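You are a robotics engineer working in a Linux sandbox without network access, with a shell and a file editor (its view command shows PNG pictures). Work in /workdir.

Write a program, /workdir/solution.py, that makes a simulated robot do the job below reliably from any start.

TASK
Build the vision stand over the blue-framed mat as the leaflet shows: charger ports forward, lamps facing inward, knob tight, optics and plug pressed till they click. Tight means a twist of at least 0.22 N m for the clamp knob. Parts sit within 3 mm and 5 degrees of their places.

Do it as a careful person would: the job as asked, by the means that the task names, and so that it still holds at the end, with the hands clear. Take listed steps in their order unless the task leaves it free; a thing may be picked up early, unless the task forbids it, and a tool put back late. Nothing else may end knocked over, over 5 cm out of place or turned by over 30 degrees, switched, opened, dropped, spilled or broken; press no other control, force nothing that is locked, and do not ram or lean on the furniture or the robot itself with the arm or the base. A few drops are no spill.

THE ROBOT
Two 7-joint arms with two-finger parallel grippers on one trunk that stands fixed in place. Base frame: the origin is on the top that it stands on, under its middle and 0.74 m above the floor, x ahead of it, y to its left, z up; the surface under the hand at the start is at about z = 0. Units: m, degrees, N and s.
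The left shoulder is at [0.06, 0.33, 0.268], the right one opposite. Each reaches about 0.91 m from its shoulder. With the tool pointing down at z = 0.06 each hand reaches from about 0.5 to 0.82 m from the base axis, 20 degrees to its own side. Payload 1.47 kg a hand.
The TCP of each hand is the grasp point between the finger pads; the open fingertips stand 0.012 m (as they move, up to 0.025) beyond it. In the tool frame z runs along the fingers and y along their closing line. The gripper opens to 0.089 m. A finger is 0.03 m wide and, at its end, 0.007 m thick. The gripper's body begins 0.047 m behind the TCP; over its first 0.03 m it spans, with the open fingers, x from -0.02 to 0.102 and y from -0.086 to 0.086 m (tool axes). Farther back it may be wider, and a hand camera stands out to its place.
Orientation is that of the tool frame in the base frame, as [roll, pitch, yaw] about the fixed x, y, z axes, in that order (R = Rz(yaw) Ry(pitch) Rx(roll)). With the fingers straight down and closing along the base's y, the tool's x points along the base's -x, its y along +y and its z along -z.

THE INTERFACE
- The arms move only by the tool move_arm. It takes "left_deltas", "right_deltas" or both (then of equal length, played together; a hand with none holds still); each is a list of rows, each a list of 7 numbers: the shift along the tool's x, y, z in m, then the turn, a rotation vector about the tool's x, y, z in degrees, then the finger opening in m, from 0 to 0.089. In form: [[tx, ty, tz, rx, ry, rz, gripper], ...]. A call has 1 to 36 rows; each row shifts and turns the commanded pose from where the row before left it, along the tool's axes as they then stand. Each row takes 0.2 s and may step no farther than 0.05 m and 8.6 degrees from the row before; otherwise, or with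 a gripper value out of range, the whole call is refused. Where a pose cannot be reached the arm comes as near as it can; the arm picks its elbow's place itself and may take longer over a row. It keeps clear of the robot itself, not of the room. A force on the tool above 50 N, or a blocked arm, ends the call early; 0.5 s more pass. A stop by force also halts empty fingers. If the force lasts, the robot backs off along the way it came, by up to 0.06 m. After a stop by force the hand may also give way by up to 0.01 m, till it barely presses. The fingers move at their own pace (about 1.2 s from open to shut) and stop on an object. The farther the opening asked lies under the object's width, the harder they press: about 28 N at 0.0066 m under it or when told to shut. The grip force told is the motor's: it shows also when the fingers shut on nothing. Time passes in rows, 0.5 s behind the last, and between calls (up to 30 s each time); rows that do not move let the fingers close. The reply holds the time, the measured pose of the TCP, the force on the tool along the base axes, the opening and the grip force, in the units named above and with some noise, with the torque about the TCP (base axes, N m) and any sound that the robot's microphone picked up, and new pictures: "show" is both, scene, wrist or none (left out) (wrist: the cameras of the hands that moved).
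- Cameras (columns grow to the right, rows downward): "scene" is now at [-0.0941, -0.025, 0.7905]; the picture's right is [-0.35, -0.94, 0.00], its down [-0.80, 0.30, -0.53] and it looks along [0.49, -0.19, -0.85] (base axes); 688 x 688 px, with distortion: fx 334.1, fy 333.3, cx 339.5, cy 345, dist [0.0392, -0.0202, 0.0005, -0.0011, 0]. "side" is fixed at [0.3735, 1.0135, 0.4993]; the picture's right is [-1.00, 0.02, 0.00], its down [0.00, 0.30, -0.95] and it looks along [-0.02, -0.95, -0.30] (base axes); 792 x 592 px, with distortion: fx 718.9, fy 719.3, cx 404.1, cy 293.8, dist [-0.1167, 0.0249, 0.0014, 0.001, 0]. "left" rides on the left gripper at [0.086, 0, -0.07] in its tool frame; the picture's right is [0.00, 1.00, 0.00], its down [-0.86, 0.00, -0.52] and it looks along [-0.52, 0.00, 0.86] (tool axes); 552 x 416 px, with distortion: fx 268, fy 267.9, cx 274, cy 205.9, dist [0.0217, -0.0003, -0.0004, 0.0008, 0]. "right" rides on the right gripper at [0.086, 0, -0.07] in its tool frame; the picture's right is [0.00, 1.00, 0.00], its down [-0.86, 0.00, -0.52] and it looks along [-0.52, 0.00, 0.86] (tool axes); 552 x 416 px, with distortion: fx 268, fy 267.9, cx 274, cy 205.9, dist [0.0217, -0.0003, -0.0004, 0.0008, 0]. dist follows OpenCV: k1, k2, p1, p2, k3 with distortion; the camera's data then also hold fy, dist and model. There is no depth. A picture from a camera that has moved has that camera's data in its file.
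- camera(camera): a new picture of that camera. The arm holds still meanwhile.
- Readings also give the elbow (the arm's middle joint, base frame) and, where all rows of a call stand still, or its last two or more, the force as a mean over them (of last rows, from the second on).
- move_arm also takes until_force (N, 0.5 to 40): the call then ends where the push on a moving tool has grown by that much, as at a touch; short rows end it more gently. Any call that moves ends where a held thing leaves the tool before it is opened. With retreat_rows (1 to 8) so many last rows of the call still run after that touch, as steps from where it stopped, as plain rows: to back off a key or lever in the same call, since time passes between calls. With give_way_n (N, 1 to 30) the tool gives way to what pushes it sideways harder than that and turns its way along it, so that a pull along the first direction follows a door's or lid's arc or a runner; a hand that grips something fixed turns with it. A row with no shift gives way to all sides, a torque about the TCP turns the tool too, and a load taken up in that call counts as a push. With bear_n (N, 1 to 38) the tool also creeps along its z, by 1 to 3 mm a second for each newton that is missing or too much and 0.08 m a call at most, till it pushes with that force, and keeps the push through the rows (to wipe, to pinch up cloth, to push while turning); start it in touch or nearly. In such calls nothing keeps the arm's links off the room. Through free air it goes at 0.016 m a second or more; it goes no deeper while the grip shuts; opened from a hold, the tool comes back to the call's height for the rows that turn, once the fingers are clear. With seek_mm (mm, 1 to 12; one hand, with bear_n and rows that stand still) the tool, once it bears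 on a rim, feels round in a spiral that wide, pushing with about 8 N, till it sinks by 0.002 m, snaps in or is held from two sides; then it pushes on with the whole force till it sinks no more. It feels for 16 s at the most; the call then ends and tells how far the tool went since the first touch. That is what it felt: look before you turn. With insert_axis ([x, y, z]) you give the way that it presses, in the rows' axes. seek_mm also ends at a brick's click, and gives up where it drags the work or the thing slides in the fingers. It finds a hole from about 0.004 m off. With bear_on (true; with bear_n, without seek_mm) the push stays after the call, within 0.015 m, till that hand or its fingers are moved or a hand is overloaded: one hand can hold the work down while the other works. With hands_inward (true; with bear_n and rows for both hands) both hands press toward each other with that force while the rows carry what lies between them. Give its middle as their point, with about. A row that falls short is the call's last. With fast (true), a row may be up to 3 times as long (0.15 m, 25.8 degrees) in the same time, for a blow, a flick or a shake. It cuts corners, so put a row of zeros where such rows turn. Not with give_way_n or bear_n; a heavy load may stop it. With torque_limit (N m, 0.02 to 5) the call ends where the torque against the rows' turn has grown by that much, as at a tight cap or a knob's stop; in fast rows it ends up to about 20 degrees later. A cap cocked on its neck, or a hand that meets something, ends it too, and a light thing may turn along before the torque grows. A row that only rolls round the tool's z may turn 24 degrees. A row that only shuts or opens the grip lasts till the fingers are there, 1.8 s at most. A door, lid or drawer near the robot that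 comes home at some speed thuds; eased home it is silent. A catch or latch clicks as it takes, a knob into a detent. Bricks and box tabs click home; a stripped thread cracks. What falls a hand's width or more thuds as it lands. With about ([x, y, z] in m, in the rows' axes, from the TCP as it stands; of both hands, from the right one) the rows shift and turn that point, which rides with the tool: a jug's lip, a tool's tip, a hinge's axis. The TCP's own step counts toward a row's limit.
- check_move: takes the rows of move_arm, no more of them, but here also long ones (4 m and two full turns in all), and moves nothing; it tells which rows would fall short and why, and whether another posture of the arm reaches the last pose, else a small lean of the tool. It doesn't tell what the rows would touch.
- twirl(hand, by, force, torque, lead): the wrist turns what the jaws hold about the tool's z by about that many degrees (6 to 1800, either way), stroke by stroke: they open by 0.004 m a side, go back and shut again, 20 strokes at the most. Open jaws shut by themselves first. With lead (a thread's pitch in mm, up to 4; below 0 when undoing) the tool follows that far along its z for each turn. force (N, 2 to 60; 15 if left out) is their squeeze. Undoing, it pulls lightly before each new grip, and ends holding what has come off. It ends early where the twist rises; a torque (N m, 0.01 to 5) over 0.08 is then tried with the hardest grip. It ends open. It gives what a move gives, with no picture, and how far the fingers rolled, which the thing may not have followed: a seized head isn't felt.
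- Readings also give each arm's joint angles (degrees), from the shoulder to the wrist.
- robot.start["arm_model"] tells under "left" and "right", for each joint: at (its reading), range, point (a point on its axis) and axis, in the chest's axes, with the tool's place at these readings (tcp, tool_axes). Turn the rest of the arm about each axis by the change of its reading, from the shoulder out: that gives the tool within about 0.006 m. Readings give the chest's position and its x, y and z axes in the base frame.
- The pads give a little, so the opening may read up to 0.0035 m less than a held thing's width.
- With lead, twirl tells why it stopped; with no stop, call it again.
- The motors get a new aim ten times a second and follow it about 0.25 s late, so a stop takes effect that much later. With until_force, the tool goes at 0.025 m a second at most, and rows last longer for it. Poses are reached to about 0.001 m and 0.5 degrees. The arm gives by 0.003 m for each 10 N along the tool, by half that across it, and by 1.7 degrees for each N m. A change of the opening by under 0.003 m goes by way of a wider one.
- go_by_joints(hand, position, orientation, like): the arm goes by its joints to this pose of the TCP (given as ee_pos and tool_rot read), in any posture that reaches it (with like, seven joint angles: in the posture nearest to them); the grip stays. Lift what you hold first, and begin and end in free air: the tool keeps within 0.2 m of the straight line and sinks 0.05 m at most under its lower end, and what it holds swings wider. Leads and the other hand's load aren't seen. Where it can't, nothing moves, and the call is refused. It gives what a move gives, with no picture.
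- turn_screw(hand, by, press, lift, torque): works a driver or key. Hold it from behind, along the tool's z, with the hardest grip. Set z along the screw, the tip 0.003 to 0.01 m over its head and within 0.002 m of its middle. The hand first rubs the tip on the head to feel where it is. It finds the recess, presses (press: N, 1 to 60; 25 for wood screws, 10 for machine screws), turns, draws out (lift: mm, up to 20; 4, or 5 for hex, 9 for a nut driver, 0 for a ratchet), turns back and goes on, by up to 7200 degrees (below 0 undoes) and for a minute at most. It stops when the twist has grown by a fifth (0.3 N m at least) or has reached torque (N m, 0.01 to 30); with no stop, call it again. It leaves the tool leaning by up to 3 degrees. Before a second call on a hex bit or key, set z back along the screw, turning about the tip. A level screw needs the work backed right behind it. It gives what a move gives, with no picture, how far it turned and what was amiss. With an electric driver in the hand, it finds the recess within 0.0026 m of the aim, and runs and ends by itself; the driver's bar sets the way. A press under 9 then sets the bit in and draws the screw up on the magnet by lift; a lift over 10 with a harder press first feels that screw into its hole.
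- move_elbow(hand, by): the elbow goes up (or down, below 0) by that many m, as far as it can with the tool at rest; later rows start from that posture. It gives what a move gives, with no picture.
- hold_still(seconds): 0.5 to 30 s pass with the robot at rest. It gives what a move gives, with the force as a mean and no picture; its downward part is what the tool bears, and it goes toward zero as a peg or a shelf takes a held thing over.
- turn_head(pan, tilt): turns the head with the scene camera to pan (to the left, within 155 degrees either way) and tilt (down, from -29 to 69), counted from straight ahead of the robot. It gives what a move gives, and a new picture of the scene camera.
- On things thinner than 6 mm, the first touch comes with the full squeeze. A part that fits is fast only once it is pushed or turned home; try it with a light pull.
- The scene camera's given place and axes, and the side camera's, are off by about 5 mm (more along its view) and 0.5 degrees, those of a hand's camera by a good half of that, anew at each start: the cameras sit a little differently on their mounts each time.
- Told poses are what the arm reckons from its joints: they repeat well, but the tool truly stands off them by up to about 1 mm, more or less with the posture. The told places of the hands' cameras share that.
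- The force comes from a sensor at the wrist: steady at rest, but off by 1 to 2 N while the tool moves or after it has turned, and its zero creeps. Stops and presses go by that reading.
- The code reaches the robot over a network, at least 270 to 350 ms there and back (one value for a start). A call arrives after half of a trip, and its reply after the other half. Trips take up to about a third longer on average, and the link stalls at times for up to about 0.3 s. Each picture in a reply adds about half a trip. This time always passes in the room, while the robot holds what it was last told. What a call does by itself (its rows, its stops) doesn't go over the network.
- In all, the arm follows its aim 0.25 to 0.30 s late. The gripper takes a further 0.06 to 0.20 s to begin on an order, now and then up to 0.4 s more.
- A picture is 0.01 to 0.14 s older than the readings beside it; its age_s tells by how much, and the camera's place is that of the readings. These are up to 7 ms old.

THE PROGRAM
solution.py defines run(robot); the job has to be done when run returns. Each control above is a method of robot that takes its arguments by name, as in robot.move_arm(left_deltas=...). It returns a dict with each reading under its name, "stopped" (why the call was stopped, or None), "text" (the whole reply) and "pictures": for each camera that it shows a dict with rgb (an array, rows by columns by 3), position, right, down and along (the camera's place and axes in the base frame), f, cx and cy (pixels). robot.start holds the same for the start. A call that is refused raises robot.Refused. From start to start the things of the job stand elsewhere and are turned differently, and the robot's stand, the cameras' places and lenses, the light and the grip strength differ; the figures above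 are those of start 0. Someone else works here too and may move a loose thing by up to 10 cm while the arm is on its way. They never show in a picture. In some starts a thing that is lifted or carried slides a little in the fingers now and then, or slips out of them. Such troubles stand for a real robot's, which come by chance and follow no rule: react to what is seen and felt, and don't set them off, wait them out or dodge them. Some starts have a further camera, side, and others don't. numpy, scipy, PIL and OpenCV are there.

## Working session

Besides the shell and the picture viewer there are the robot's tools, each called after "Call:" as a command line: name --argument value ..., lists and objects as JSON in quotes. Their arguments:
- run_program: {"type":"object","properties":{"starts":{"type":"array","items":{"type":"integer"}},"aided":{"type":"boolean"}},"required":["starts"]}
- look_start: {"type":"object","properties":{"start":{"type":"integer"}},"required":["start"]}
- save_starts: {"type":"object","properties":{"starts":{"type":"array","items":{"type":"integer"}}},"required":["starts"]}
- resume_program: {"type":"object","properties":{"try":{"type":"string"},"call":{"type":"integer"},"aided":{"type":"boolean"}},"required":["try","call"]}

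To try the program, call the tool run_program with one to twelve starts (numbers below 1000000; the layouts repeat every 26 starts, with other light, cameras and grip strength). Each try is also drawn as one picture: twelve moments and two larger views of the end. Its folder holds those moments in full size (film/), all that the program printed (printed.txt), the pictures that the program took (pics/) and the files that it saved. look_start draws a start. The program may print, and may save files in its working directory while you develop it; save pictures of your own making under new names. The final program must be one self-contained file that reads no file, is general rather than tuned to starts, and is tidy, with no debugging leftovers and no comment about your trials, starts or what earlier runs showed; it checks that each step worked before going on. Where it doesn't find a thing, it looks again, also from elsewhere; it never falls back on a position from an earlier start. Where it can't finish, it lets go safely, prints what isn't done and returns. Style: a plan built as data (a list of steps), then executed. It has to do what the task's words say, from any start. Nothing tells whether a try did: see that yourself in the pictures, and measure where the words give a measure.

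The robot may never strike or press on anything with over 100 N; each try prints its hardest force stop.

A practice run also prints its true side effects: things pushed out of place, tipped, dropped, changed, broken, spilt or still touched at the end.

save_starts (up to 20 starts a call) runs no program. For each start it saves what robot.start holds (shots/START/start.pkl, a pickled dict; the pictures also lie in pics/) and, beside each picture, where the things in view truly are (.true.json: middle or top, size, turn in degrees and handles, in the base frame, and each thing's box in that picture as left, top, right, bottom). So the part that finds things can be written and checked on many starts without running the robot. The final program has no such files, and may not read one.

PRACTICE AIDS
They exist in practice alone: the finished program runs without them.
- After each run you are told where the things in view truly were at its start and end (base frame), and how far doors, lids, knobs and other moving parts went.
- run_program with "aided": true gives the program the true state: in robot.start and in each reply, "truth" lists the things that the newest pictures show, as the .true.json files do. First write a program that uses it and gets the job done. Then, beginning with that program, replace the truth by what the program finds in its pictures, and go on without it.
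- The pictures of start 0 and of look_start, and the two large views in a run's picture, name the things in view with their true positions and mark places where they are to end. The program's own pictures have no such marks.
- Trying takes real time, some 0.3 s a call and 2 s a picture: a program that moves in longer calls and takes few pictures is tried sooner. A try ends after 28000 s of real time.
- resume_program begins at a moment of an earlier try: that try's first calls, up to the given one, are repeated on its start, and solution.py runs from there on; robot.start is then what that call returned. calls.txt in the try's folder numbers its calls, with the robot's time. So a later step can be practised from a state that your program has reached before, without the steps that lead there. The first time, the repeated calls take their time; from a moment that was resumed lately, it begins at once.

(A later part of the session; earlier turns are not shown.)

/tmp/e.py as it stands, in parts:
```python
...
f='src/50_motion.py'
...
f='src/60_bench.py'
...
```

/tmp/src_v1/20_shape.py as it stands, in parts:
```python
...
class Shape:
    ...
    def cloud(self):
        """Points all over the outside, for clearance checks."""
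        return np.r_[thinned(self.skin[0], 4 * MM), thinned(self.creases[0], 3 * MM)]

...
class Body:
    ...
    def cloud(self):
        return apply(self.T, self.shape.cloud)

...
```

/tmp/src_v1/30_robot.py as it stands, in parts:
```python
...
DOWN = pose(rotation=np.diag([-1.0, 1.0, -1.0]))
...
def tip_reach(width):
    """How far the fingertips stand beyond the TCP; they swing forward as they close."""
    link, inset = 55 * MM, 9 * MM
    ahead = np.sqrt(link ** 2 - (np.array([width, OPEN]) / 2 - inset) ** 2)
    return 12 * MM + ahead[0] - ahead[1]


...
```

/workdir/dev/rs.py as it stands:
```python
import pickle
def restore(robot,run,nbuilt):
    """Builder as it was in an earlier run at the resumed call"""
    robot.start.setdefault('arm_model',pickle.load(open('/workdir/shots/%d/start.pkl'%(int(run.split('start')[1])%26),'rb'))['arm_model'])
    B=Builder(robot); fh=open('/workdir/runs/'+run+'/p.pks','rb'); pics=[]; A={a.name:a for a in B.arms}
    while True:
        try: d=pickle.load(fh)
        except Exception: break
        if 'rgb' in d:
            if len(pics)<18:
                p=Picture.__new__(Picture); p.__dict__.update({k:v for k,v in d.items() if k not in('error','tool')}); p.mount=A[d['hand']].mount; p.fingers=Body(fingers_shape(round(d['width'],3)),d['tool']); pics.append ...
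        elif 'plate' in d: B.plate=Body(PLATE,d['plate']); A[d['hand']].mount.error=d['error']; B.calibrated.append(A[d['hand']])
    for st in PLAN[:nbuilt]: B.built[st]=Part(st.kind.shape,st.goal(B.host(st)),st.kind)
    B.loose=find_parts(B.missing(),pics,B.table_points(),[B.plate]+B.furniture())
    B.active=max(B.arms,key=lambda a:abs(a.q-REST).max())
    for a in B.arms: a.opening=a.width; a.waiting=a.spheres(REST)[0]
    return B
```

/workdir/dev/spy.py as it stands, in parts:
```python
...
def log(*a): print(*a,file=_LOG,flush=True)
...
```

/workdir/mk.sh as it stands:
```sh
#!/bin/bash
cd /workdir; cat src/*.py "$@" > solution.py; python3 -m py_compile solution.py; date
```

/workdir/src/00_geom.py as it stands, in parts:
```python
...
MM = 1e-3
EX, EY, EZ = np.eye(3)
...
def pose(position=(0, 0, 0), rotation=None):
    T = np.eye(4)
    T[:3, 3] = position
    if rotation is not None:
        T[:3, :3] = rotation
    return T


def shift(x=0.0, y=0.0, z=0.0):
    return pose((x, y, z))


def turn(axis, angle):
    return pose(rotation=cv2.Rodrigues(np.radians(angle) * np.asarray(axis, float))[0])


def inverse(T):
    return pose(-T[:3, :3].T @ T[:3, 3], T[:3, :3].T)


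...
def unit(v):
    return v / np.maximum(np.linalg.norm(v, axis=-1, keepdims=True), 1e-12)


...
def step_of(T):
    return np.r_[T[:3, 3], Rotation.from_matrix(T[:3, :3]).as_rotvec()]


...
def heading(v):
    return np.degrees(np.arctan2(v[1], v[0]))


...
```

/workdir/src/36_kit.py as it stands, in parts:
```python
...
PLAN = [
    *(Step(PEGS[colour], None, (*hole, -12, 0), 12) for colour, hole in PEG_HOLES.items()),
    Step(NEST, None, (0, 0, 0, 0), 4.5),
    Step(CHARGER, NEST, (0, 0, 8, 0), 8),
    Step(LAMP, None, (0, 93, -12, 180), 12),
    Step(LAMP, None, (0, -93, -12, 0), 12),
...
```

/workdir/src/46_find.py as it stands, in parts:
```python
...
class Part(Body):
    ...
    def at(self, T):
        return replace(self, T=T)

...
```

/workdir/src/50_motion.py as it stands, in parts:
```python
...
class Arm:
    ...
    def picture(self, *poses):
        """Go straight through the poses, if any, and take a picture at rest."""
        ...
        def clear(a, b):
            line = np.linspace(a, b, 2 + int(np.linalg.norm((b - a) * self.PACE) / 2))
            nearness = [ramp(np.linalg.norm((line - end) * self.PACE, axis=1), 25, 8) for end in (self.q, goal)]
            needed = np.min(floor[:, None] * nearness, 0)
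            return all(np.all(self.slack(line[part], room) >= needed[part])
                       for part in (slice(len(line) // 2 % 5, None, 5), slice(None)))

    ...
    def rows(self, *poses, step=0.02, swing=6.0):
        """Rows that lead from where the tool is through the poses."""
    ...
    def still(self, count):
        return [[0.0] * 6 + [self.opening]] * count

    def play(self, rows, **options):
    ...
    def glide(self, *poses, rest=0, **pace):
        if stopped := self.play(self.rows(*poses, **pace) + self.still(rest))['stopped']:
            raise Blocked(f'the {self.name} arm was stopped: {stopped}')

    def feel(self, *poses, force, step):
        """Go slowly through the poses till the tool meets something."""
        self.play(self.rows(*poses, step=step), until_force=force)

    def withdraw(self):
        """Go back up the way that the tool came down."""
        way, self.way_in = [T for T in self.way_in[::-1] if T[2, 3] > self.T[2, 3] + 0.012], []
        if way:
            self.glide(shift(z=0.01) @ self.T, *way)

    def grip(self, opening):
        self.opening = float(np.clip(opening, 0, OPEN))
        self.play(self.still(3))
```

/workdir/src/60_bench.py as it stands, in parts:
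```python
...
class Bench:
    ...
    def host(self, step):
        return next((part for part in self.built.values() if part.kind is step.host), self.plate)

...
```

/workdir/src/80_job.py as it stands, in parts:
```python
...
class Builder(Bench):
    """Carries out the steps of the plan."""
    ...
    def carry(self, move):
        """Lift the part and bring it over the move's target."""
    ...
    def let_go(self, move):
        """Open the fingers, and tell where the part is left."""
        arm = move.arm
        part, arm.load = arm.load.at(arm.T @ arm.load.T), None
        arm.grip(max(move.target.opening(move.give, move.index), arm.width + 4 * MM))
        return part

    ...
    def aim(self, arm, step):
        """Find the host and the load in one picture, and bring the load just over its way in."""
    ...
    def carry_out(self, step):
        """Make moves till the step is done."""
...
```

```bash
cd /workdir && ls runs | tail -20; grep -h "EXP" runs/021*/log.txt | cut -c1-420; echo; grep -h "EXP" runs/022*/log.txt | cut -c1-420
```

```text
019_start10
019_start14
019_start16
019_start17
019_start2
019_start4
019_start5
019_start7
019_start8
019_start9
020_start1
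020_start14
020_start17
020_start2
020_start4
020_start5
020_start7
020_start9
021_start7
022_start7
EXP tap ring light 0.0 0.0 13.6 []
EXP tap ring light 0.9 0.0 14.3 []
EXP tap ring light 0.5 0.8 13.8 []
EXP tap ring light -0.4 0.8 10.1 []
EXP placed ('TRUE', [0.284, -0.055, 0.156], 50.0, 1, [0.142, 0.17]) [285.3  -54.66 156.59]
EXP press ring light 0.0:0.0 1.0:-0.1 0.9:-0.2 2.2:-0.1 2.2:0.1 3.1:-0.2 3.1:-0.3 3.9:0.6 4.0:0.4 4.4:1.6 5.0:1.7snap 5.0:2.7 5.0:2.5 5.3:4.0 5.3:3.6 5.6:5.4 5.6:5.8 5.6:5.6 5.8:7.2 5.8:7.1 5.9:9.0 5.9:8.9 6.1:11.2 6.1:11.3 6.0:11.0 6.2:13.6 6.2:13.3 6.3:14.8 6.3:14.8 6.3:16.4
EXP tap lens 0.0 0.0 19.1 []
EXP tap lens 0.9 0.0 19.7 []
EXP tap lens 0.5 0.8 19.5 []
EXP tap lens -0.4 0.8 3.2 []
EXP placed ('TRUE', [0.284, -0.053, 0.168], -168.0, 1, [0.147, 0.19]) [285.13 -53.55 168.01]
EXP press lens 0.1:-0.1 1.2:0.1 1.2:0.1 2.4:0.2 2.3:0.2 2.9:1.3 3.7:0.6snap 3.7:0.6 3.8:2.9 3.8:2.6 3.9:5.1 4.0:5.1 4.1:5.9 4.2:7.1 4.2:7.2 4.3:8.0 4.6:7.7 3.9:2.9 3.8:2.9 4.0:4.9 4.0:5.0 4.2:6.7 4.2:6.3 4.3:7.8 4.4:9.0 4.4:8.7 4.4:8.7 4.6:11.2 4.8:12.0 4.9:13.3
EXP tap camera 0.0 0.0 3.7 []
EXP tap camera 0.9 0.0 4.4 []
EXP tap camera 0.5 0.8 4.5 []
EXP tap camera -0.4 0.8 3.2 []
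EXP tap camera -0.9 0.0 3.3 []
EXP tap camera -0.5 -0.8 4.0 []
EXP tap camera 0.5 -0.8 4.5 []
EXP tap camera 1.8 0.0 5.1 []
EXP tap camera 1.5 1.1 5.3 []
EXP tap camera 0.6 1.7 4.0 []
EXP tap camera -0.6 1.7 3.7 []
EXP tap camera -1.5 1.1 2.7 []
EXP placed ('TRUE', [0.283, -0.056, 0.202], 139.0, 1, [0.183, 0.221]) [285.19 -56.28 200.83]
EXP press camera 0.8:-0.2 0.7:-0.3 1.9:-0.1 1.8:-0.1 2.3:1.3 2.4:1.4 2.7:2.1 2.7:2.2 3.3:3.0snap 3.3:3.0 3.4:3.8 3.4:4.2 3.5:5.3 3.5:5.5pop 3.7:7.0 3.7:7.0 4.0:8.7 4.0:8.5 4.0:8.7 4.1:10.4 4.1:10.6 4.2:12.0 4.2:12.3 4.2:14.0 4.2:14.0 4.3:15.8 4.3:15.7 4.4:17.3
EXP pressed ('TRUE', [0.283, -0.056, 0.201], 139.0, 1, [0.182, 0.219]) ['snap', 'pop']
EXP tap radio plug 0.0 0.0 6.8 []
EXP tap radio plug 0.9 0.0 7.8 []
EXP tap radio plug 0.5 0.8 7.5 []
EXP tap radio plug -0.4 0.8 7.0 []
EXP tap radio plug -0.9 0.0 7.0 []
EXP tap radio plug -0.5 -0.8 6.8 []
EXP tap radio plug 0.5 -0.8 7.0 []
EXP tap radio plug 1.8 0.0 8.0 []
EXP tap radio plug 1.5 1.1 7.1 []
EXP tap radio plug 0.6 1.7 8.4 []
EXP tap radio plug -0.6 1.7 7.0 []
EXP tap radio plug -1.5 1.1 6.8 []
EXP tap radio plug -1.8 0.0 7.5 []
EXP tap radio plug -1.5 -1.1 7.2 []
EXP tap radio plug -0.6 -1.7 7.1 []
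EXP tap radio plug 0.6 -1.7 6.8 []
EXP tap radio plug 1.5 -1.1 7.8 []
EXP placed ('TRUE', [0.284, -0.057, 0.235], -157.0, 3, [0.218, 0.253]) [283.71 -55.42 228.13]
EXP press radio plug 0.0:-0.1 0.6:0.2 0.8:0.2 1.1:1.4 1.1:1.4 1.5:2.2 1.5:2.2 1.7:2.6 2.2:4.0 2.2:4.0 2.7:4.1 4.3:2.3 5.2:1.7snap 5.3:1.5 5.4:2.5 5.8:3.8 5.8:3.7 5.8:3.8 6.1:6.0 6.2:6.0 6.1:6.1 6.4:7.4 6.4:7.5 6.5:9.0 6.5:9.2 6.3:11.2 6.3:11.2 6.3:11.0 6.4:12.8 6.4:13.1
EXP pressed ('TRUE', [0.284, -0.056, 0.228], -157.0, 1, [0.21, 0.245]) ['snap']

EXP tap ring light 0.0 0.0 14.8 []
EXP tap ring light -0.5 0.7 10.9 []
EXP goal [284.72 -53.82 155.38]
EXP press ring light 0 0.0:0.1/0.00 1.2:0.1/0.03 2.1:0.0/0.02 2.6:1.5/0.02 3.3:3.1/0.06snap 3.4:4.2/0.08 3.6:6.4/0.10
EXP pressed ('ring', [284, -55, 155], 1) ('lens', [344, -305, 21], 0) ('came', [196, -245, 19], 0) ['snap']
EXP tap lens 0.0 0.0 3.5 []
EXP goal [285.02 -53.88 166.66]
EXP press lens 0 1.1:-0.1/0.02 1.8:1.1/0.01 3.0:2.7/0.12snap 3.1:3.0/0.03 3.0:4.0/0.04 2.8:2.4/0.02 2.8:2.8/0.03 2.9:4.5/0.03 3.4:5.7/0.09
EXP pressed ('ring', [284, -55, 155], 1) ('lens', [284, -55, 167], 1) ('came', [196, -245, 19], 0) ['snap']
EXP tap camera 0.0 0.0 2.2 []
EXP goal [285.41 -55.6  200.35]
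EXP press camera 0 1.0:0.7/0.02 1.4:2.3/0.02 1.8:2.5/0.01snap 2.0:4.7/0.04 2.2:6.4/0.04 2.2:6.3/0.01 2.6:7.9/0.05pop
EXP pressed ('ring', [284, -56, 154], 1) ('lens', [284, -56, 167], 1) ('came', [283, -56, 201], 1) ['snap', 'pop']
EXP pull 0.0:-0.1/0.01 0.4:3.0/0.04 1.8:2.6/0.03 3.1:2.8/0.03
EXP lifted ('ring', [285, -55, 157], 0) ('lens', [284, -55, 170], 0) ('came', [284, -56, 204], 0) []
EXP back 1.1:-0.1/0.01 1.6:1.7/0.07 2.2:3.7/0.06 3.1:4.3/0.02 3.2:5.3/0.02
EXP back ('ring', [285, -56, 154], 1) ('lens', [284, -56, 167], 0) ('came', [284, -56, 201], 0) []
EXP pull 0.0:-0.1/0.02 0.0:2.6/0.07 0.5:5.5/0.07 2.2:5.1/0.08 3.4:5.2/0.05 3.4:5.1/0.06 4.4:5.3/0.10 6.0:5.5/0.10
EXP lifted ('ring', [285, -56, 160], 0) ('lens', [285, -56, 173], 0) ('came', [285, -56, 207], 0) []
EXP back 1.2:0.2/0.03 2.0:0.2/0.02 2.9:0.4/0.03 4.0:0.2/0.03 4.5:1.9/0.05 5.3:3.4/0.05 6.1:4.6/0.08 6.1:5.9/0.01
EXP back ('ring', [284, -56, 154], 1) ('lens', [284, -56, 167], 0) ('came', [284, -56, 201], 0) []
EXP pull 0.0:0.1/0.01 0.0:2.9/0.04 0.4:5.7/0.05 2.2:5.2/0.06 3.5:5.5/0.05 3.5:5.5/0.07 4.4:5.5/0.04 5.9:5.3/0.04
EXP lifted ('ring', [284, -56, 160], 0) ('lens', [284, -56, 173], 0) ('came', [284, -56, 206], 0) []
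EXP back 0.8:0.0/0.04 2.1:-0.1/0.02 2.7:0.0/0.04 4.0:-0.1/0.04 4.4:1.1/0.06 4.9:3.3/0.08 5.7:4.0/0.06 5.9:4.8/0.02 5.9:6.9/0.06
EXP back ('ring', [284, -56, 154], 1) ('lens', [284, -56, 167], 0) ('came', [284, -56, 201], 0) []
```

```bash
cd /workdir && grep -h -i "heard\|pop" runs/020_start7/log.txt | cut -c1-330 | tail -20; cat dev/sounds.py; cat tr.sh lg.sh
```

```text
  #420 move_arm l 18r {'until_force': 4} t 1325.3 p [349.6 -54.9 189.5] F [ 0.4  0.4 -2.1] M [-0.05 -0.08  0.  ] w 16.7 20.3  heard: snap stopped in row 18 (left hand): the force on the tool changed by as much as was asked; the commanded pose now lies on the row's line, as far along as the tool got
  #461 move_arm l 23r {'until_force': 4} t 1429.8 p [283.7 -54.3 194.2] F [ 0.8 -0.8 -0.8] M [ 0.03 -0.06 -0.03] w 36.0 21.8  heard: snap, snap stopped in row 23 (left hand): the force on the tool changed by as much as was asked; the commanded pose now lies on the row's line, as far along as the tool got
  #479 move_arm l 5r {'bear_n': 9, 'seek_mm': 4, 'insert_axis': [0.2580298841981669, 0.008742204100107983, 0.9660973826318713]} t 1499.5 p [285.1 -55.6 215.4] F [-2.6  3.5 11.1] M [0.   0.09 0.04] w 43.9 21.9  the left tool went since the first touch: [-0.0017, -0.0008, -0.0042] heard: snap, pop
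  #505 move_arm r 5r {'bear_n': 9, 'seek_mm': 4, 'insert_axis': [-0.021939946258839188, 0.0034612513309637133, 0.9997532988179553]} t 1568.5 p [284.5 -55.9 253.9] F [ 0.3 -0.3  1.6] M [-0.02  0.   -0.01] w 13.9 20.3  the right tool went since the first touch: [0.0006, -0.0009, -0.0045] heard: snap stopped in row 5 (right hand): 
import re,sys,glob
for f in sorted(glob.glob(f'runs/{sys.argv[1]}_start*/log.txt')):
    out=[]; k=''
    for l in open(f):
        if l.startswith('STEP'): k=re.match(r'STEP (\D+)',l)[1].split()[-1]
        m=re.search(r'heard:? *(.*?)(stopped|the \w+ tool|$)',l)
        if m: out.append(f"{k}#{re.search(r'#(\d+)',l)[1]}{'S' if 'seek' in l else (re.search(r'until_force.: (\d+)',l) or 'x-')[1].join('()')} {m[1].strip()[:int(sys.argv[2])]}")
    if out: print(f.split('/')[1],' | '.join(out))
#!/bin/bash
# tr.sh run pattern before after
grep -v "^    pic" runs/$1/log.txt | grep -E -B${3:-5} -A${4:-5} "$2" | sed "s/np.float64//g; s/array//g; s/  */ /g; s/'insert_axis': \[[^]]*\]//; s/move_arm //; s/stops so far: [^N]*N//; s/; the commanded pose.*//; s/go_by_joints/J/; s/ M \[[^]]*\]//; s/{'show': 'wrist'}/PIC/; s/(the readings are from after the stop)//; s/, approached as far as the arm can//; s/the force on the tool changed by as much as was asked/touch/" | cut -c1-${W:-260}
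#!/bin/bash
# lg.sh run from-pattern [to-pattern]
sed -n "/$2/,/${3:-^STEP}/p" runs/$1/log.txt | sed "s/np.float64//g; s/  */ /g; s/'insert_axis': \[[^]]*\]//; s/move_arm //; s/stops so far: [^N]*N//; s/; the commanded pose.*//; s/go_by_joints/J/; s/\(\.[0-9]\)[0-9]*\([] ].* F \)/\1\2/" | grep -v "^ pic" | cut -c1-${W:-330}
```

```bash
cd /workdir && for r in 021_start7 022_start7; do grep -v "^    pic" runs/$r/log.txt | grep -B14 -A3 "heard: pop" | sed 's/  */ /g' | cut -c1-200; echo; done; python3 dev/sounds.py 020 40; python3 dev/sounds.py 019 40; python3 dev/sounds.py '01[0-8]' 40
```

```text
 #167 move_arm l 3r t 1665.8 p [283.9 -56.7 247.6] F [-0.4 0.1 0.4] M [-0.02 -0.07 0. ] w 16.0 0.1 
 #168 move_arm l 3r t 1667.2 p [283.9 -56.6 246.8] F [-0.3 0.2 0.2] M [-0.04 -0.04 0.01] w 16.0 0.1 
 #169 move_arm l 3r t 1668.7 p [283.9 -56.6 246.9] F [-0.2 0. 0.1] M [-0.02 -0.03 0.01] w 16.0 0.1 
 #170 move_arm l 3r t 1670.1 p [283.9 -56.8 245.7] F [-0.4 0.3 0.3] M [-0.05 -0.07 0. ] w 16.0 0.1 
 #171 move_arm l 3r t 1671.5 p [283.9 -56.8 245.8] F [-0.3 0.1 0.3] M [-0.03 -0.04 0. ] w 16.0 0.0 
 #172 move_arm l 3r t 1673.0 p [284. -57. 245.3] F [ 0.3 -0.3 1.7] M [-0.02 -0.04 0. ] w 16.0 0.1 
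 #173 move_arm l 3r t 1674.4 p [284. -56.9 245.2] F [ 0.4 -0.3 1.8] M [-0.02 -0.05 0. ] w 16.0 0.6 
 #174 move_arm l 3r t 1675.8 p [284.1 -57. 244.9] F [ 0.3 -0.1 2.5] M [-0.03 -0.04 -0.01] w 16.0 0.1 
 #175 move_arm l 3r t 1677.2 p [284.1 -57. 244.9] F [ 0.3 -0.1 2.6] M [-0.04 -0.03 0. ] w 16.0 0.3 
 #176 move_arm l 3r t 1678.7 p [284.1 -57.1 244.3] F [-0.3 0. 3.4] M [-0.02 -0.08 0.01] w 15.6 0.2 heard: snap
 #177 move_arm l 3r t 1680.1 p [284.1 -57.1 244.3] F [-0.2 0. 3.4] M [-0.02 -0.06 0. ] w 15.6 0.1 
 #178 move_arm l 3r t 1681.5 p [283.8 -56.6 244.2] F [ 0.5 -0.5 4.2] M [-0.06 -0.08 -0.02] w 16.0 0.0 
 #179 move_arm l 3r t 1683.0 p [284. -57.1 244.2] F [0. 0.3 4.6] M [-0.05 -0.05 0. ] w 15.6 0.0 
 #180 move_arm l 3r t 1684.4 p [283.8 -56.7 244.1] F [ 0.1 -0.2 5.7] M [-0.06 -0.13 0. ] w 15.6 0.1 
 #181 move_arm l 3r t 1685.8 p [284. -57.3 244.1] F [-0.7 0.5 5.9] M [-0.03 -0.12 0.01] w 15.6 0.0 heard: pop
 #182 move_arm l 3r t 1687.3 p [283.8 -57.1 243.9] F [-0.4 0.3 7.4] M [-0.03 -0.12 0. ] w 15.6 0.0 
 #183 move_arm l 3r t 1688.7 p [283.8 -57.1 243.9] F [-0.4 0.2 7.4] M [-0.02 -0.13 0.02] w 15.6 0.0 
 #184 move_arm l 3r t 1690.1 p [284.6 -57. 243.6] F [-1.2 0.9 9.1] M [ 0.03 -0.1 0.03] w 16.0 0.2 

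 #89 move_arm l 3r t 1529.3 p [285. -59.1 218.3] F [-0.1 -0.1 -0.2] M [ 0.04 -0.03 -0.01] w 57.5 0.1 
 #90 move_arm l 3r t 1530.7 p [284.4 -58.5 268.2] F [ 0.1 0.3 -0.4] M [-0.01 0.02 0. ] w 57.5 0.0 
EXP goal [285.41 -55.6 200.35]
 #91 move_arm l 3r t 1533.4 p [284.8 -58.6 269.2] F [ 0.3 0.1 -0.2] M [0. 0.04 0. ] w 1.4 0.0 
 #92 move_arm l 1r t 1534.4 p [283.2 -50.8 276.2] F [0.1 0.2 0. ] M [-0.02 0.01 0. ] w 1.4 0.1 
 #93 move_arm l 2r t 1535.6 p [282.5 -49.9 249.2] F [ 0.2 0.3 -0.4] M [-0.01 0.03 0.02] w 1.4 0.0 
 #94 move_arm l 1r t 1536.7 p [283.7 -50. 249.2] F [ 0.1 0.1 -0.2] M [0.01 0. 0.01] w 1.4 0.0 
 #95 move_arm l 3r t 1538.1 p [283.6 -50.1 249.2] F [-0.1 0.2 0. ] M [-0.01 -0.03 0. ] w 1.4 0.0 
 #96 move_arm l 3r t 1539.5 p [283.7 -50.1 248.2] F [0. 0.1 0.7] M [ 0. -0.02 -0.01] w 1.4 0.0 
 #97 move_arm l 3r t 1541.0 p [283.8 -50.2 247.8] F [0.3 0.2 2.3] M [-0.03 -0.02 -0.01] w 1.4 0.0 
 #98 move_arm l 3r t 1542.4 p [283.6 -50. 247.4] F [-0.1 0.5 2.5] M [-0.01 -0.02 0. ] w 1.4 0.1 heard: snap
 #99 move_arm l 3r t 1543.8 p [283.6 -50.3 247.2] F [-0.6 1. 4.7] M [-0.02 0. 0.02] w 0.7 0.0 
 #100 move_arm l 3r t 1545.3 p [283.8 -50.2 247. ] F [-0.6 0.5 6.4] M [-0.01 0.01 0. ] w 0.7 0.0 
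 #101 move_arm l 3r t 1546.7 p [283.8 -50.1 247. ] F [-0.8 0.4 6.3] M [-0.01 -0.03 -0.01] w 0.7 0.2 
 #102 move_arm l 3r t 1548.3 p [283.9 -50.7 246.6] F [-0.2 0. 7.9] M [-0.06 -0.03 0. ] w 0.7 0.0 heard: pop
EXP press camera 0 1.0:0.7/0.02 1.4:2.3/0.02 1.8:2.5/0.01snap 2.0:4.7/0.04 2.2:6.4/0.04 2.2:6.3/0.01 2.6:7.9/0.05pop
 #103 move_arm l 2r t 1549.6 p [283. -49.4 272.3] F [-0.1 0. -0.4] M [ 0.01 -0.01 -0.01] w 1.4 0.0 
 #104 move_arm l 1r t 1550.6 p [282.6 -50.4 276.3] F [ 0.1 0.2 -0.2] M [-0.03 0. 0. ] w 1.4 0.1 

020_start1 pin#592(4) snap stops so far: 1, the hardest at 50  | lens#630(4) snap, snap stops so far: 1, the hardest  | camera#648S snap, pop stops so far: 1, the hardest a | camera#677(4) pop stops so far: 1, the hardest at 50 N | camera#678S snap stops so far: 1, the hardest at 50  | plug#712S snap stops so far: 1, the hardest at 50 
020_start14 pin#546(4) snap | lens#580(4) snap, snap | camera#601(4) snap, pop | plug#628S snap
020_start17 column#424(-) thud | pin#532(4) snap | lens#574(4) snap | camera#595(4) snap, snap | plug#629S pop, snap
020_start2 pin#474S snap stops so far: 1, the hardest at 53  | lens#511(4) snap, snap stops so far: 1, the hardest 
020_start7 pin#420(4) snap | lens#461(4) snap, snap | camera#479S snap, pop | plug#505S snap
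020_start9 pin#493S snap stops so far: 1, the hardest at 50  | lens#533(4) snap, snap stops so far: 1, the hardest  | camera#554(4) snap stops so far: 1, the hardest at 50  | plug#588S pop, snap stops so far: 1, the hardest a
019_start0 pin#389S snap | lens#471(4) snap, snap | lens#472(-) pop | camera#493(4) snap | plug#511S snap
019_start10 pin#446(4) snap | lens#489(4) snap, snap | camera#510(4) snap, pop | plug#538S snap
014_start11 pin#348S snap stops so far: 1, the hardest at 50 
014_start3 pin#337S snap | lens#379(4) snap | lens#380(-) snap, pop | camera#402(4) snap | plug#422S snap
```

```bash
cd /workdir && cat src/00_geom.py src/30_robot.py | sed -n 1,160p
```

```text
import heapq
import itertools
from collections import Counter
from contextlib import suppress
from dataclasses import dataclass, field, replace
from functools import cache, cached_property

import cv2
import numpy as np
from scipy import ndimage
from scipy.spatial import cKDTree
from scipy.spatial.transform import Rotation

MM = 1e-3
EX, EY, EZ = np.eye(3)


# ---------------------------------------------------------------- geometry
# A pose is a 4 x 4 matrix. Lengths are in metres and angles in degrees.

def pose(position=(0, 0, 0), rotation=None):
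    T = np.eye(4)
    T[:3, 3] = position
    if rotation is not None:
        T[:3, :3] = rotation
    return T


def shift(x=0.0, y=0.0, z=0.0):
    return pose((x, y, z))


def turn(axis, angle):
    return pose(rotation=cv2.Rodrigues(np.radians(angle) * np.asarray(axis, float))[0])


def inverse(T):
    return pose(-T[:3, :3].T @ T[:3, 3], T[:3, :3].T)


def apply(T, points):
    return np.asarray(points) @ T[:3, :3].T + T[:3, 3]


def unit(v):
    return v / np.maximum(np.linalg.norm(v, axis=-1, keepdims=True), 1e-12)


def nudge(step):
    """The pose for a small step: a shift, then a rotation vector in radians."""
    return pose(step[:3], cv2.Rodrigues(np.asarray(step[3:6], float))[0])


def step_of(T):
    return np.r_[T[:3, 3], Rotation.from_matrix(T[:3, :3]).as_rotvec()]


def apart(A, B):
    """Distance and angle between two poses."""
    step = step_of(inverse(A) @ B)
    return np.linalg.norm(step[:3]), np.degrees(np.linalg.norm(step[3:]))


def close(A, B, distance, angle):
    return bool(np.all(np.less(apart(A, B), (distance, angle))))


def angle_between(a, b):
    return np.degrees(np.arccos(np.clip(unit(a) @ unit(b), -1, 1)))


def heading(v):
    return np.degrees(np.arctan2(v[1], v[0]))


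def wrap(angle):
    return (angle + 180) % 360 - 180


def lattice(low, high, cell):
    """Points at z = 0 on a square grid between two corners."""
    return np.mgrid[low[0]:high[0]:cell, low[1]:high[1]:cell, 0:1].reshape(3, -1).T


# ---------------------------------------------------------------- the robot's own shape

OPEN = 0.089
DOWN = pose(rotation=np.diag([-1.0, 1.0, -1.0]))
HAND_CAMERA = shift(0.086, 0, -0.0695) @ turn(EY, -31.16) @ turn(EZ, 90)
PAD_WIDTH, PAD_LENGTH, PAD_THICKNESS = 30.5, 41, 7

# Capsules along the arm: link, both ends in that link's axes, radius; mm.
LIMBS = [
    (0, (0, 0, -230), (0, 0, 0), 50), (0, (0, 0, 0), (0, 65, 0), 46),
    (1, (0, 68, 0), (0, 68, 105), 44), (1, (0, 68, 105), (0, 0, 105), 44),
    (1, (0, 0, 105), (0, 0, 215), 44),
    (2, (0, 0, 215), (52, 0, 293), 43), (2, (52, 0, 293), (52, -62, 293), 42),
    (3, (0, -66, 0), (-78, -66, 60), 40), (3, (-78, -66, 60), (-78, 0, 60), 40),
    (3, (-78, 0, 60), (-78, 0, 185), 40),
    (4, (0, 0, -157), (0, -52, -85), 31), (4, (0, -52, -85), (0, -50, 0), 35),
    (5, (0, -30, 0), (0, 0, 0), 38), (5, (0, 0, 0), (-76, 0, 0), 38),
    (5, (-76, 0, -12), (-76, 0, 90), 40),
    (6, (2, -16, -125), (5, -24, -70), 34), (6, (2, 16, -125), (5, 24, -70), 34),
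    (6, (-35, 0, -110), (-35, 0, -90), 21), (6, (55, 0, -108), (91, 0, -83), 20),
]
MAST_POLE = ((-15, 0, 90), (-160, 0, 740), 25)
HEAD = ((-160, 0, 740), (-130, 0, 800), 90)
MAST_FOOT = Shape(rod(104, 0, 40, 'any', (-16, 0)), Prism((80, 68), 40, 72, 'any', (-16, 0)),
                  Prism((190, 54), 72, 92, 'any', (-23, 0)), spacing=4)
ARM_FOOT = Shape(rod(128, 0, 12, 'any'), rod(100, 12, 170, 'any'),
                 Prism((60, 56), 12, 50, 'any', (-70, 0)), spacing=4)


def beads(first, last, radius):
    """A capsule given in mm, as spheres (n, 4)."""
    count = 1 + int(np.ceil(np.linalg.norm(np.subtract(last, first)) / (0.8 * radius)))
    return np.linspace((*first, radius), (*last, radius), count) * MM


MAST_BEADS = np.r_[beads(*MAST_POLE), beads(*HEAD)]
LIMB_BEADS = np.vstack([beads(*limb[1:]) for limb in LIMBS])
LIMB_LINKS = np.concatenate([[limb[0]] * len(beads(*limb[1:])) for limb in LIMBS])


def tip_reach(width):
    """How far the fingertips stand beyond the TCP; they swing forward as they close."""
    link, inset = 55 * MM, 9 * MM
    ahead = np.sqrt(link ** 2 - (np.array([width, OPEN]) / 2 - inset) ** 2)
    return 12 * MM + ahead[0] - ahead[1]


def finger_prisms(width):
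    """Both pads, then the fingers' backs and their links, in the tool's axes."""
    half, tip = width / MM / 2, tip_reach(width) / MM
    # Width, from and to how far behind the tip, from and to how far out of the pad's face.
    pieces = [(PAD_WIDTH, 0, PAD_LENGTH, 0, PAD_THICKNESS), (18, 10, 42, 6, 14), (26, 40, 54, 0, 20),
              (28, 50, 62, -10, 28), (14, 58, 70, 5, 36), (14, 66, 92, 10, 48 - half / 7)]
    return [Prism((across, outer - inner), tip - back, tip - front, 'dark',
                  (0, side * (half + (inner + outer) / 2)))
            for across, front, back, inner, outer in pieces for side in (1, -1)]


@cache
def fingers_shape(width):
    return Shape(*finger_prisms(width))


@cache
def gripper_shape(width):
    return Shape(*finger_prisms(width),
                 Prism((54, 108), -85, -46, 'any', (6, 0), 12), Prism((74, 104), -155, -85, 'any', corner=20),
                 Prism((28, 32), -122, -79, 'any', (-37, 0)), Prism((38, 30), -102, -63, 'any', (91, 0)),
                 Prism((40, 14), -128, -88, 'any', (56, 0)), spacing=5)
```

```bash
cd /workdir && cat > dev/e15.py <<'EOF'
def stepwise(arm,d,n,until,tag,about=None):
    """d: 6-vector in base axes (m, deg)"""
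    arm.play(arm.still(3)); f0=arm.force.copy(); m0=arm.torque.copy(); T0=arm.T.copy(); out=[]; d=np.array(d,float); R=T0[:3,:3]
    for i in range(n):
        r=arm.play([[*(R.T@d[:3]).tolist(),*(R.T@d[3:]).tolist(),arm.opening]]+arm.still(2)); f=arm.force-f0; m=arm.torque-m0
        s=step_of(arm.T@inverse(T0))
        if d[:3].any(): x,v=(arm.T-T0)[:3,3]@unit(d[:3])*1e3,-f@unit(d[:3]); out.append('%.1f:%.1f/%.2f%s'%(x,v,np.linalg.norm(m),r.get('heard') or ''))
        else: x,v=np.degrees(s[3:])@unit(d[3:]),-m@unit(d[3:]); out.append('%.1f:%.2f/%.1f%s'%(x,v,np.linalg.norm(f),r.get('heard') or ''))
        if until(v,r.get('heard') or ''): break
    log('EXP',tag,*out); return r.get('heard') or ''
def state(B,arm,tag):
    arm.picture(); log('EXP',tag,*[(t['name'][:4],np.round(np.array(t['centre'])*1e3).astype(int).tolist(),t['yaw'],t['tilt']) for t in B.robot.truth if t['name'] in('ring light','lens','camera','camera arm')],arm.sounds)
def build_in(self,move):
    arm,step=move.arm,move.target.step; arm.sounds.clear(); self.carry(move); seat=self.aim(arm,step)
    lift=max(move.target.lift,3.5*MM)
    for dx,dy in [(0,0)]+[(r*np.cos(a),r*np.sin(a)) for r,n in((.9e-3,6),(1.8e-3,10)) for a in 2.2+np.arange(n)*2*np.pi/n]:
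        s=shift(dx,dy)@seat
        arm.glide(shift(z=2*MM)@arm.T,shift(z=step.depth*MM+1.5*MM)@s,rest=1)
        arm.feel(shift(z=lift)@s,force=2,step=0.7*MM); sh=arm.T[2,3]-seat[2,3]; log('EXP tap',step.kind.name,round(dx*1e3,1),round(dy*1e3,1),round(sh*1e3,1),arm.sounds)
        if sh<12*MM: break
    goal=step.goal(self.host(step)); part=self.let_go(move).at(shift(dx,dy)@goal); self.built[step]=part
    arm.glide(shift(z=0.05)@arm.T); log('EXP goal',part.middle*1e3); state(self,arm,'placed')
    hold=pose(part.middle*[1,1,0])@shift(z=part.cloud[:,2].max())@turn(EZ,heading(-arm.T[:,0]))@DOWN@shift(z=0.007-tip_reach(0.058))
    def regrip():
        arm.grip(0.07); arm.play(arm.rows(hold)+arm.still(1)); arm.grip(0.048)
    def seat_again():
        for h in (0,3,6,10,14):
            T=arm.T.copy()
            if h: arm.play(arm.rows(shift(z=h*MM)@T,shift(z=3*MM)@T,step=3*MM))
            if 'snap' in stepwise(arm,[0,0,-MM,0,0,0],9,lambda f,s:f>7 or 'snap' in s,f'seat after {h}'): break
            arm.play(arm.rows(shift(z=MM)@arm.T))
        arm.grip(0.07); state(self,arm,'seated'); regrip()
    arm.grip(0.07); arm.glide(shift(z=0.04)@hold,hold); arm.grip(0.048)
    seat_again()
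    if 'pop' in stepwise(arm,[0,0,MM,0,0,0],14,lambda f,s:f>25 or 'pop' in s,'pull'): seat_again()
    else: regrip()
    for tag,d,lim in (('twist',[0,0,0,0,0,1.5],0.3),('tilt x',[0,0,0,1,0,0],0.4),('tilt y',[0,0,0,0,1,0],0.4),('side x',[MM,0,0,0,0,0],8)):
        if 'pop' in stepwise(arm,d,9,lambda f,s:f>lim or 'pop' in s,tag): state(self,arm,tag); regrip(); seat_again()
        else: state(self,arm,tag); regrip()
    arm.grip(0.07); arm.withdraw()
Builder.build_in=build_in
@guarded
def run(robot):
    PLAN[13].seat=(-113,0,-4.7,0)
    B=restore(robot,'020_start7',13)
    for st in PLAN[13:14]: B.carry_out(st)
EOF
./mk.sh dev/spy.py dev/rs.py dev/e15.py
```

```text
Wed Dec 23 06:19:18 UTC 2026
```

Call:
resume_program --try "020_start7" --call 424 --aided true

```text
start 7: the program ran to its end; ended at 1528 s after 102 calls; force stops 0; side effects: none; picture: runs/023_start7/film.png
truly, at the start (base frame, m): corner peg middle [0.06, -0.067, 0.015], turned -3.0 degrees; corner peg middle [0.443, 0.043, 0.015], turned 111.0 degrees; corner peg middle [0.415, 0.224, 0.015], turned 163.0 degrees; corner peg middle [0.369, 0.064, 0.015], turned -122.0 degrees; side lamp middle [0.463, -0.044, 0.014], turned 42.0 degrees; side lamp middle [0.355, 0.194, 0.032], turned -150.0 degrees; part nest middle [0.042, -0.211, 0.008], turned -117.0 degrees; demo charger middle [0.142, 0.002, 0.015], turned -14.0 degrees; column middle [0.49, -0.296, 0.085], turned -75.0 degrees; camera arm middle [0.377, -0.223, 0.01], turned -86.0 degrees; clamp collar middle [0.439, 0.158, 0.005], turned -23.0 degrees; clamp knob middle [0.084, 0.138, 0.011], turned -176.0 degrees; ring light middle [0.195, -0.389, 0.014], turned 166.0 degrees; lens middle [0.344,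 -0.305, 0.021], turned 179.0 degrees; camera middle [0.196, -0.245, 0.019], turned -84.0 degrees; radio plug middle [0.295, 0.161, 0.023], turned 130.0 degrees
truly, at the end (base frame, m): corner peg middle [0.223, 0.007, 0.019], turned -70.0 degrees; corner peg middle [0.223, -0.117, 0.019], turned 121.0 degrees; corner peg middle [0.347, 0.007, 0.019], turned -5.0 degrees; corner peg middle [0.347, -0.117, 0.019], turned 143.0 degrees; side lamp middle [0.285, -0.148, 0.036], turned 91.0 degrees; side lamp middle [0.285, 0.038, 0.036], turned -90.0 degrees; part nest middle [0.285, -0.055, 0.024], turned 90.0 degrees; demo charger middle [0.285, -0.055, 0.039], turned -90.0 degrees; column middle [0.397, -0.055, 0.101], turned -90.0 degrees; camera arm middle [0.334, -0.054, 0.155], turned -91.0 degrees; clamp collar middle [0.397, -0.056, 0.17], turned 4.0 degrees; clamp knob middle [0.397, -0.055, 0.186], turned -105.0 degrees; ring light middle [0.284, -0.053, 0.155], turned 64.0 degrees; lens middle [0.344, -0.305, 0.021], turned 179.0 degrees; camera middle [0.196, -0.245, 0.019], turned -84.0 degrees; radio plug middle [0.295, 0.161, 0.023], turned 130.0 degrees
171 146 cpu 26 MB 322 06:22:21
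```

```bash
cd /workdir && grep -h "EXP" runs/023*/log.txt | cut -c1-420
```

```text
EXP tap ring light 0.0 0.0 15.4 []
EXP tap ring light -0.5 0.7 14.5 []
EXP tap ring light -0.9 -0.1 13.6 []
EXP tap ring light -0.4 -0.8 15.3 []
EXP tap ring light 0.5 -0.7 15.5 []
EXP tap ring light 0.9 0.1 15.1 []
EXP tap ring light 0.4 0.8 15.4 []
EXP tap ring light -1.1 1.5 10.6 []
EXP goal [284.24 -53.19 155.36]
EXP placed ('came', [334, -55, 155], -90.0, 1) ('ring', [284, -55, 156], 52.0, 1) ('lens', [344, -305, 21], 179.0, 0) ('came', [196, -245, 19], -84.0, 0) []
EXP seat after 0 0.3:2.0/0.03 1.4:2.9/0.01snap
EXP seated ('came', [334, -55, 155], -90.0, 1) ('ring', [284, -55, 155], 52.0, 1) ('lens', [344, -305, 21], 179.0, 0) ('came', [196, -245, 19], -84.0, 0) ['snap']
EXP pull 0.1:0.7/0.04 2.3:0.8/0.01pop
EXP seat after 0 0.0:0.2/0.02 1.3:2.5/0.04 2.1:3.6/0.05snap
EXP seated ('came', [334, -55, 155], -90.0, 1) ('ring', [284, -55, 155], 52.0, 1) ('lens', [344, -305, 21], 179.0, 0) ('came', [196, -245, 19], -84.0, 0) ['snap', 'pop', 'snap']
EXP twist 1.4:0.07/0.4 2.8:0.07/0.5 4.4:0.07/0.3 6.0:0.07/0.4 7.4:0.06/0.6 9.0:0.07/0.6 10.4:0.07/0.6 12.0:0.07/1.4 13.3:0.07/0.7
EXP twist ('came', [334, -54, 155], -90.0, 1) ('ring', [284, -54, 155], 64.0, 1) ('lens', [344, -305, 21], 179.0, 0) ('came', [196, -245, 19], -84.0, 0) ['snap', 'pop', 'snap']
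EXP tilt x 1.0:0.02/0.5 1.6:0.15/1.7 2.7:0.10/1.3 3.6:0.15/2.4 4.8:0.16/2.5 5.7:0.14/1.3 6.7:0.15/2.5 7.3:0.17/2.6 8.5:0.19/2.8
EXP tilt x ('came', [334, -53, 155], -91.0, 1) ('ring', [284, -52, 154], 64.0, 1) ('lens', [344, -305, 21], 179.0, 0) ('came', [196, -245, 19], -84.0, 0) ['snap', 'pop', 'snap']
EXP tilt y 0.3:0.25/2.4 1.1:0.49/2.2
EXP tilt y ('came', [334, -53, 155], -91.0, 1) ('ring', [284, -52, 155], 64.0, 1) ('lens', [344, -305, 21], 179.0, 0) ('came', [196, -245, 19], -84.0, 0) ['snap', 'pop', 'snap']
EXP side x 0.5:3.8/0.06 1.2:5.9/0.28 1.5:7.6/0.25 1.7:8.6/0.27
EXP side x ('came', [335, -53, 155], -91.0, 0) ('ring', [285, -53, 155], 64.0, 0) ('lens', [344, -305, 21], 179.0, 0) ('came', [196, -245, 19], -84.0, 0) ['snap', 'pop', 'snap']
```

```bash
cd /workdir && ls -la pics | head -40; ls runs/001* runs/002* | head -40
```

```text
total 3804
drwxr-xr-x 2 agent agent    4096 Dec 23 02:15 .
drwxr-xr-x 9 agent agent    4096 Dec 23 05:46 ..
-rw-r--r-- 1 agent agent  999076 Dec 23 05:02 a.png
-rw-r--r-- 1 agent agent 2884805 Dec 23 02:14 b.pngls: cannot access 'runs/001*': No such file or directory
ls: cannot access 'runs/002*': No such file or directory
```

```bash
cd /workdir && ls runs; ls dev; du -sh runs; df -h . | tail -1; ls runs/020_start7 | head; ls runs/020_start7/pics | head -30
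```

```text
003_start0
004_start3
005_start3
006_start4
007_start3
008_start20
009_start20
009_start3
009_start5
010_start3
010_start8
011_start10
011_start11
011_start16
011_start3
011_start8
012_start0
012_start1
012_start2
012_start4
013_start0
013_start1
013_start12
013_start14
013_start17
013_start20
013_start22
013_start4
013_start5
013_start6
013_start7
013_start9
014_start11
014_start16
014_start3
015_start3
016_start3
017_start11
018_start3
019_start0
019_start1
019_start10
019_start14
019_start16
019_start17
019_start2
019_start4
019_start5
019_start7
019_start8
019_start9
020_start1
020_start14
020_start17
020_start2
020_start4
020_start5
020_start7
020_start9
021_start7
022_start7
023_start7
base0.py
e1.py
e10.py
e11.py
e12.py
e13.py
e14.py
e15.py
e2.py
e3.py
e4.py
e5.py
e6.py
e7.py
e8.py
e9.py
ed.py
h0.py
h1.py
kin0.py
mont.py
pf.py
pic0.py
prof.py
rs.py
seeks.py
sounds.py
spy.py
t_c2.py
t_c3.py
t_c4.py
t_cal.py
t_cl.py
t_col.py
t_cu.py
t_find.py
t_fing.py
t_gr.py
t_leaf.py
t_leaf2.py
t_leaf3.py
t_m.py
t_meas.py
t_n.py
t_or.py
t_pl.py
t_plate.py
t_ref.py
t_sph.py
t_sv.py
t_top.py
x0.py
2.4G	runs
/dev/vda        252G  3.9G   78G   5% /
calls.txt
film
film.png
log.txt
p.pks
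pics
printed.txt
prof
solution.py
000_left.json
000_left.png
000_right.json
000_right.png
000_scene.json
000_scene.png
000_side.json
000_side.png
005_left.json
005_left.png
007_left.json
007_left.png
010_left.json
010_left.png
012_left.json
012_left.png
021_right.json
021_right.png
024_right.json
024_right.png
027_right.json
027_right.png
029_right.json
029_right.png
036_left.json
036_left.png
041_left.json
041_left.png
049_right.json
049_right.png
```

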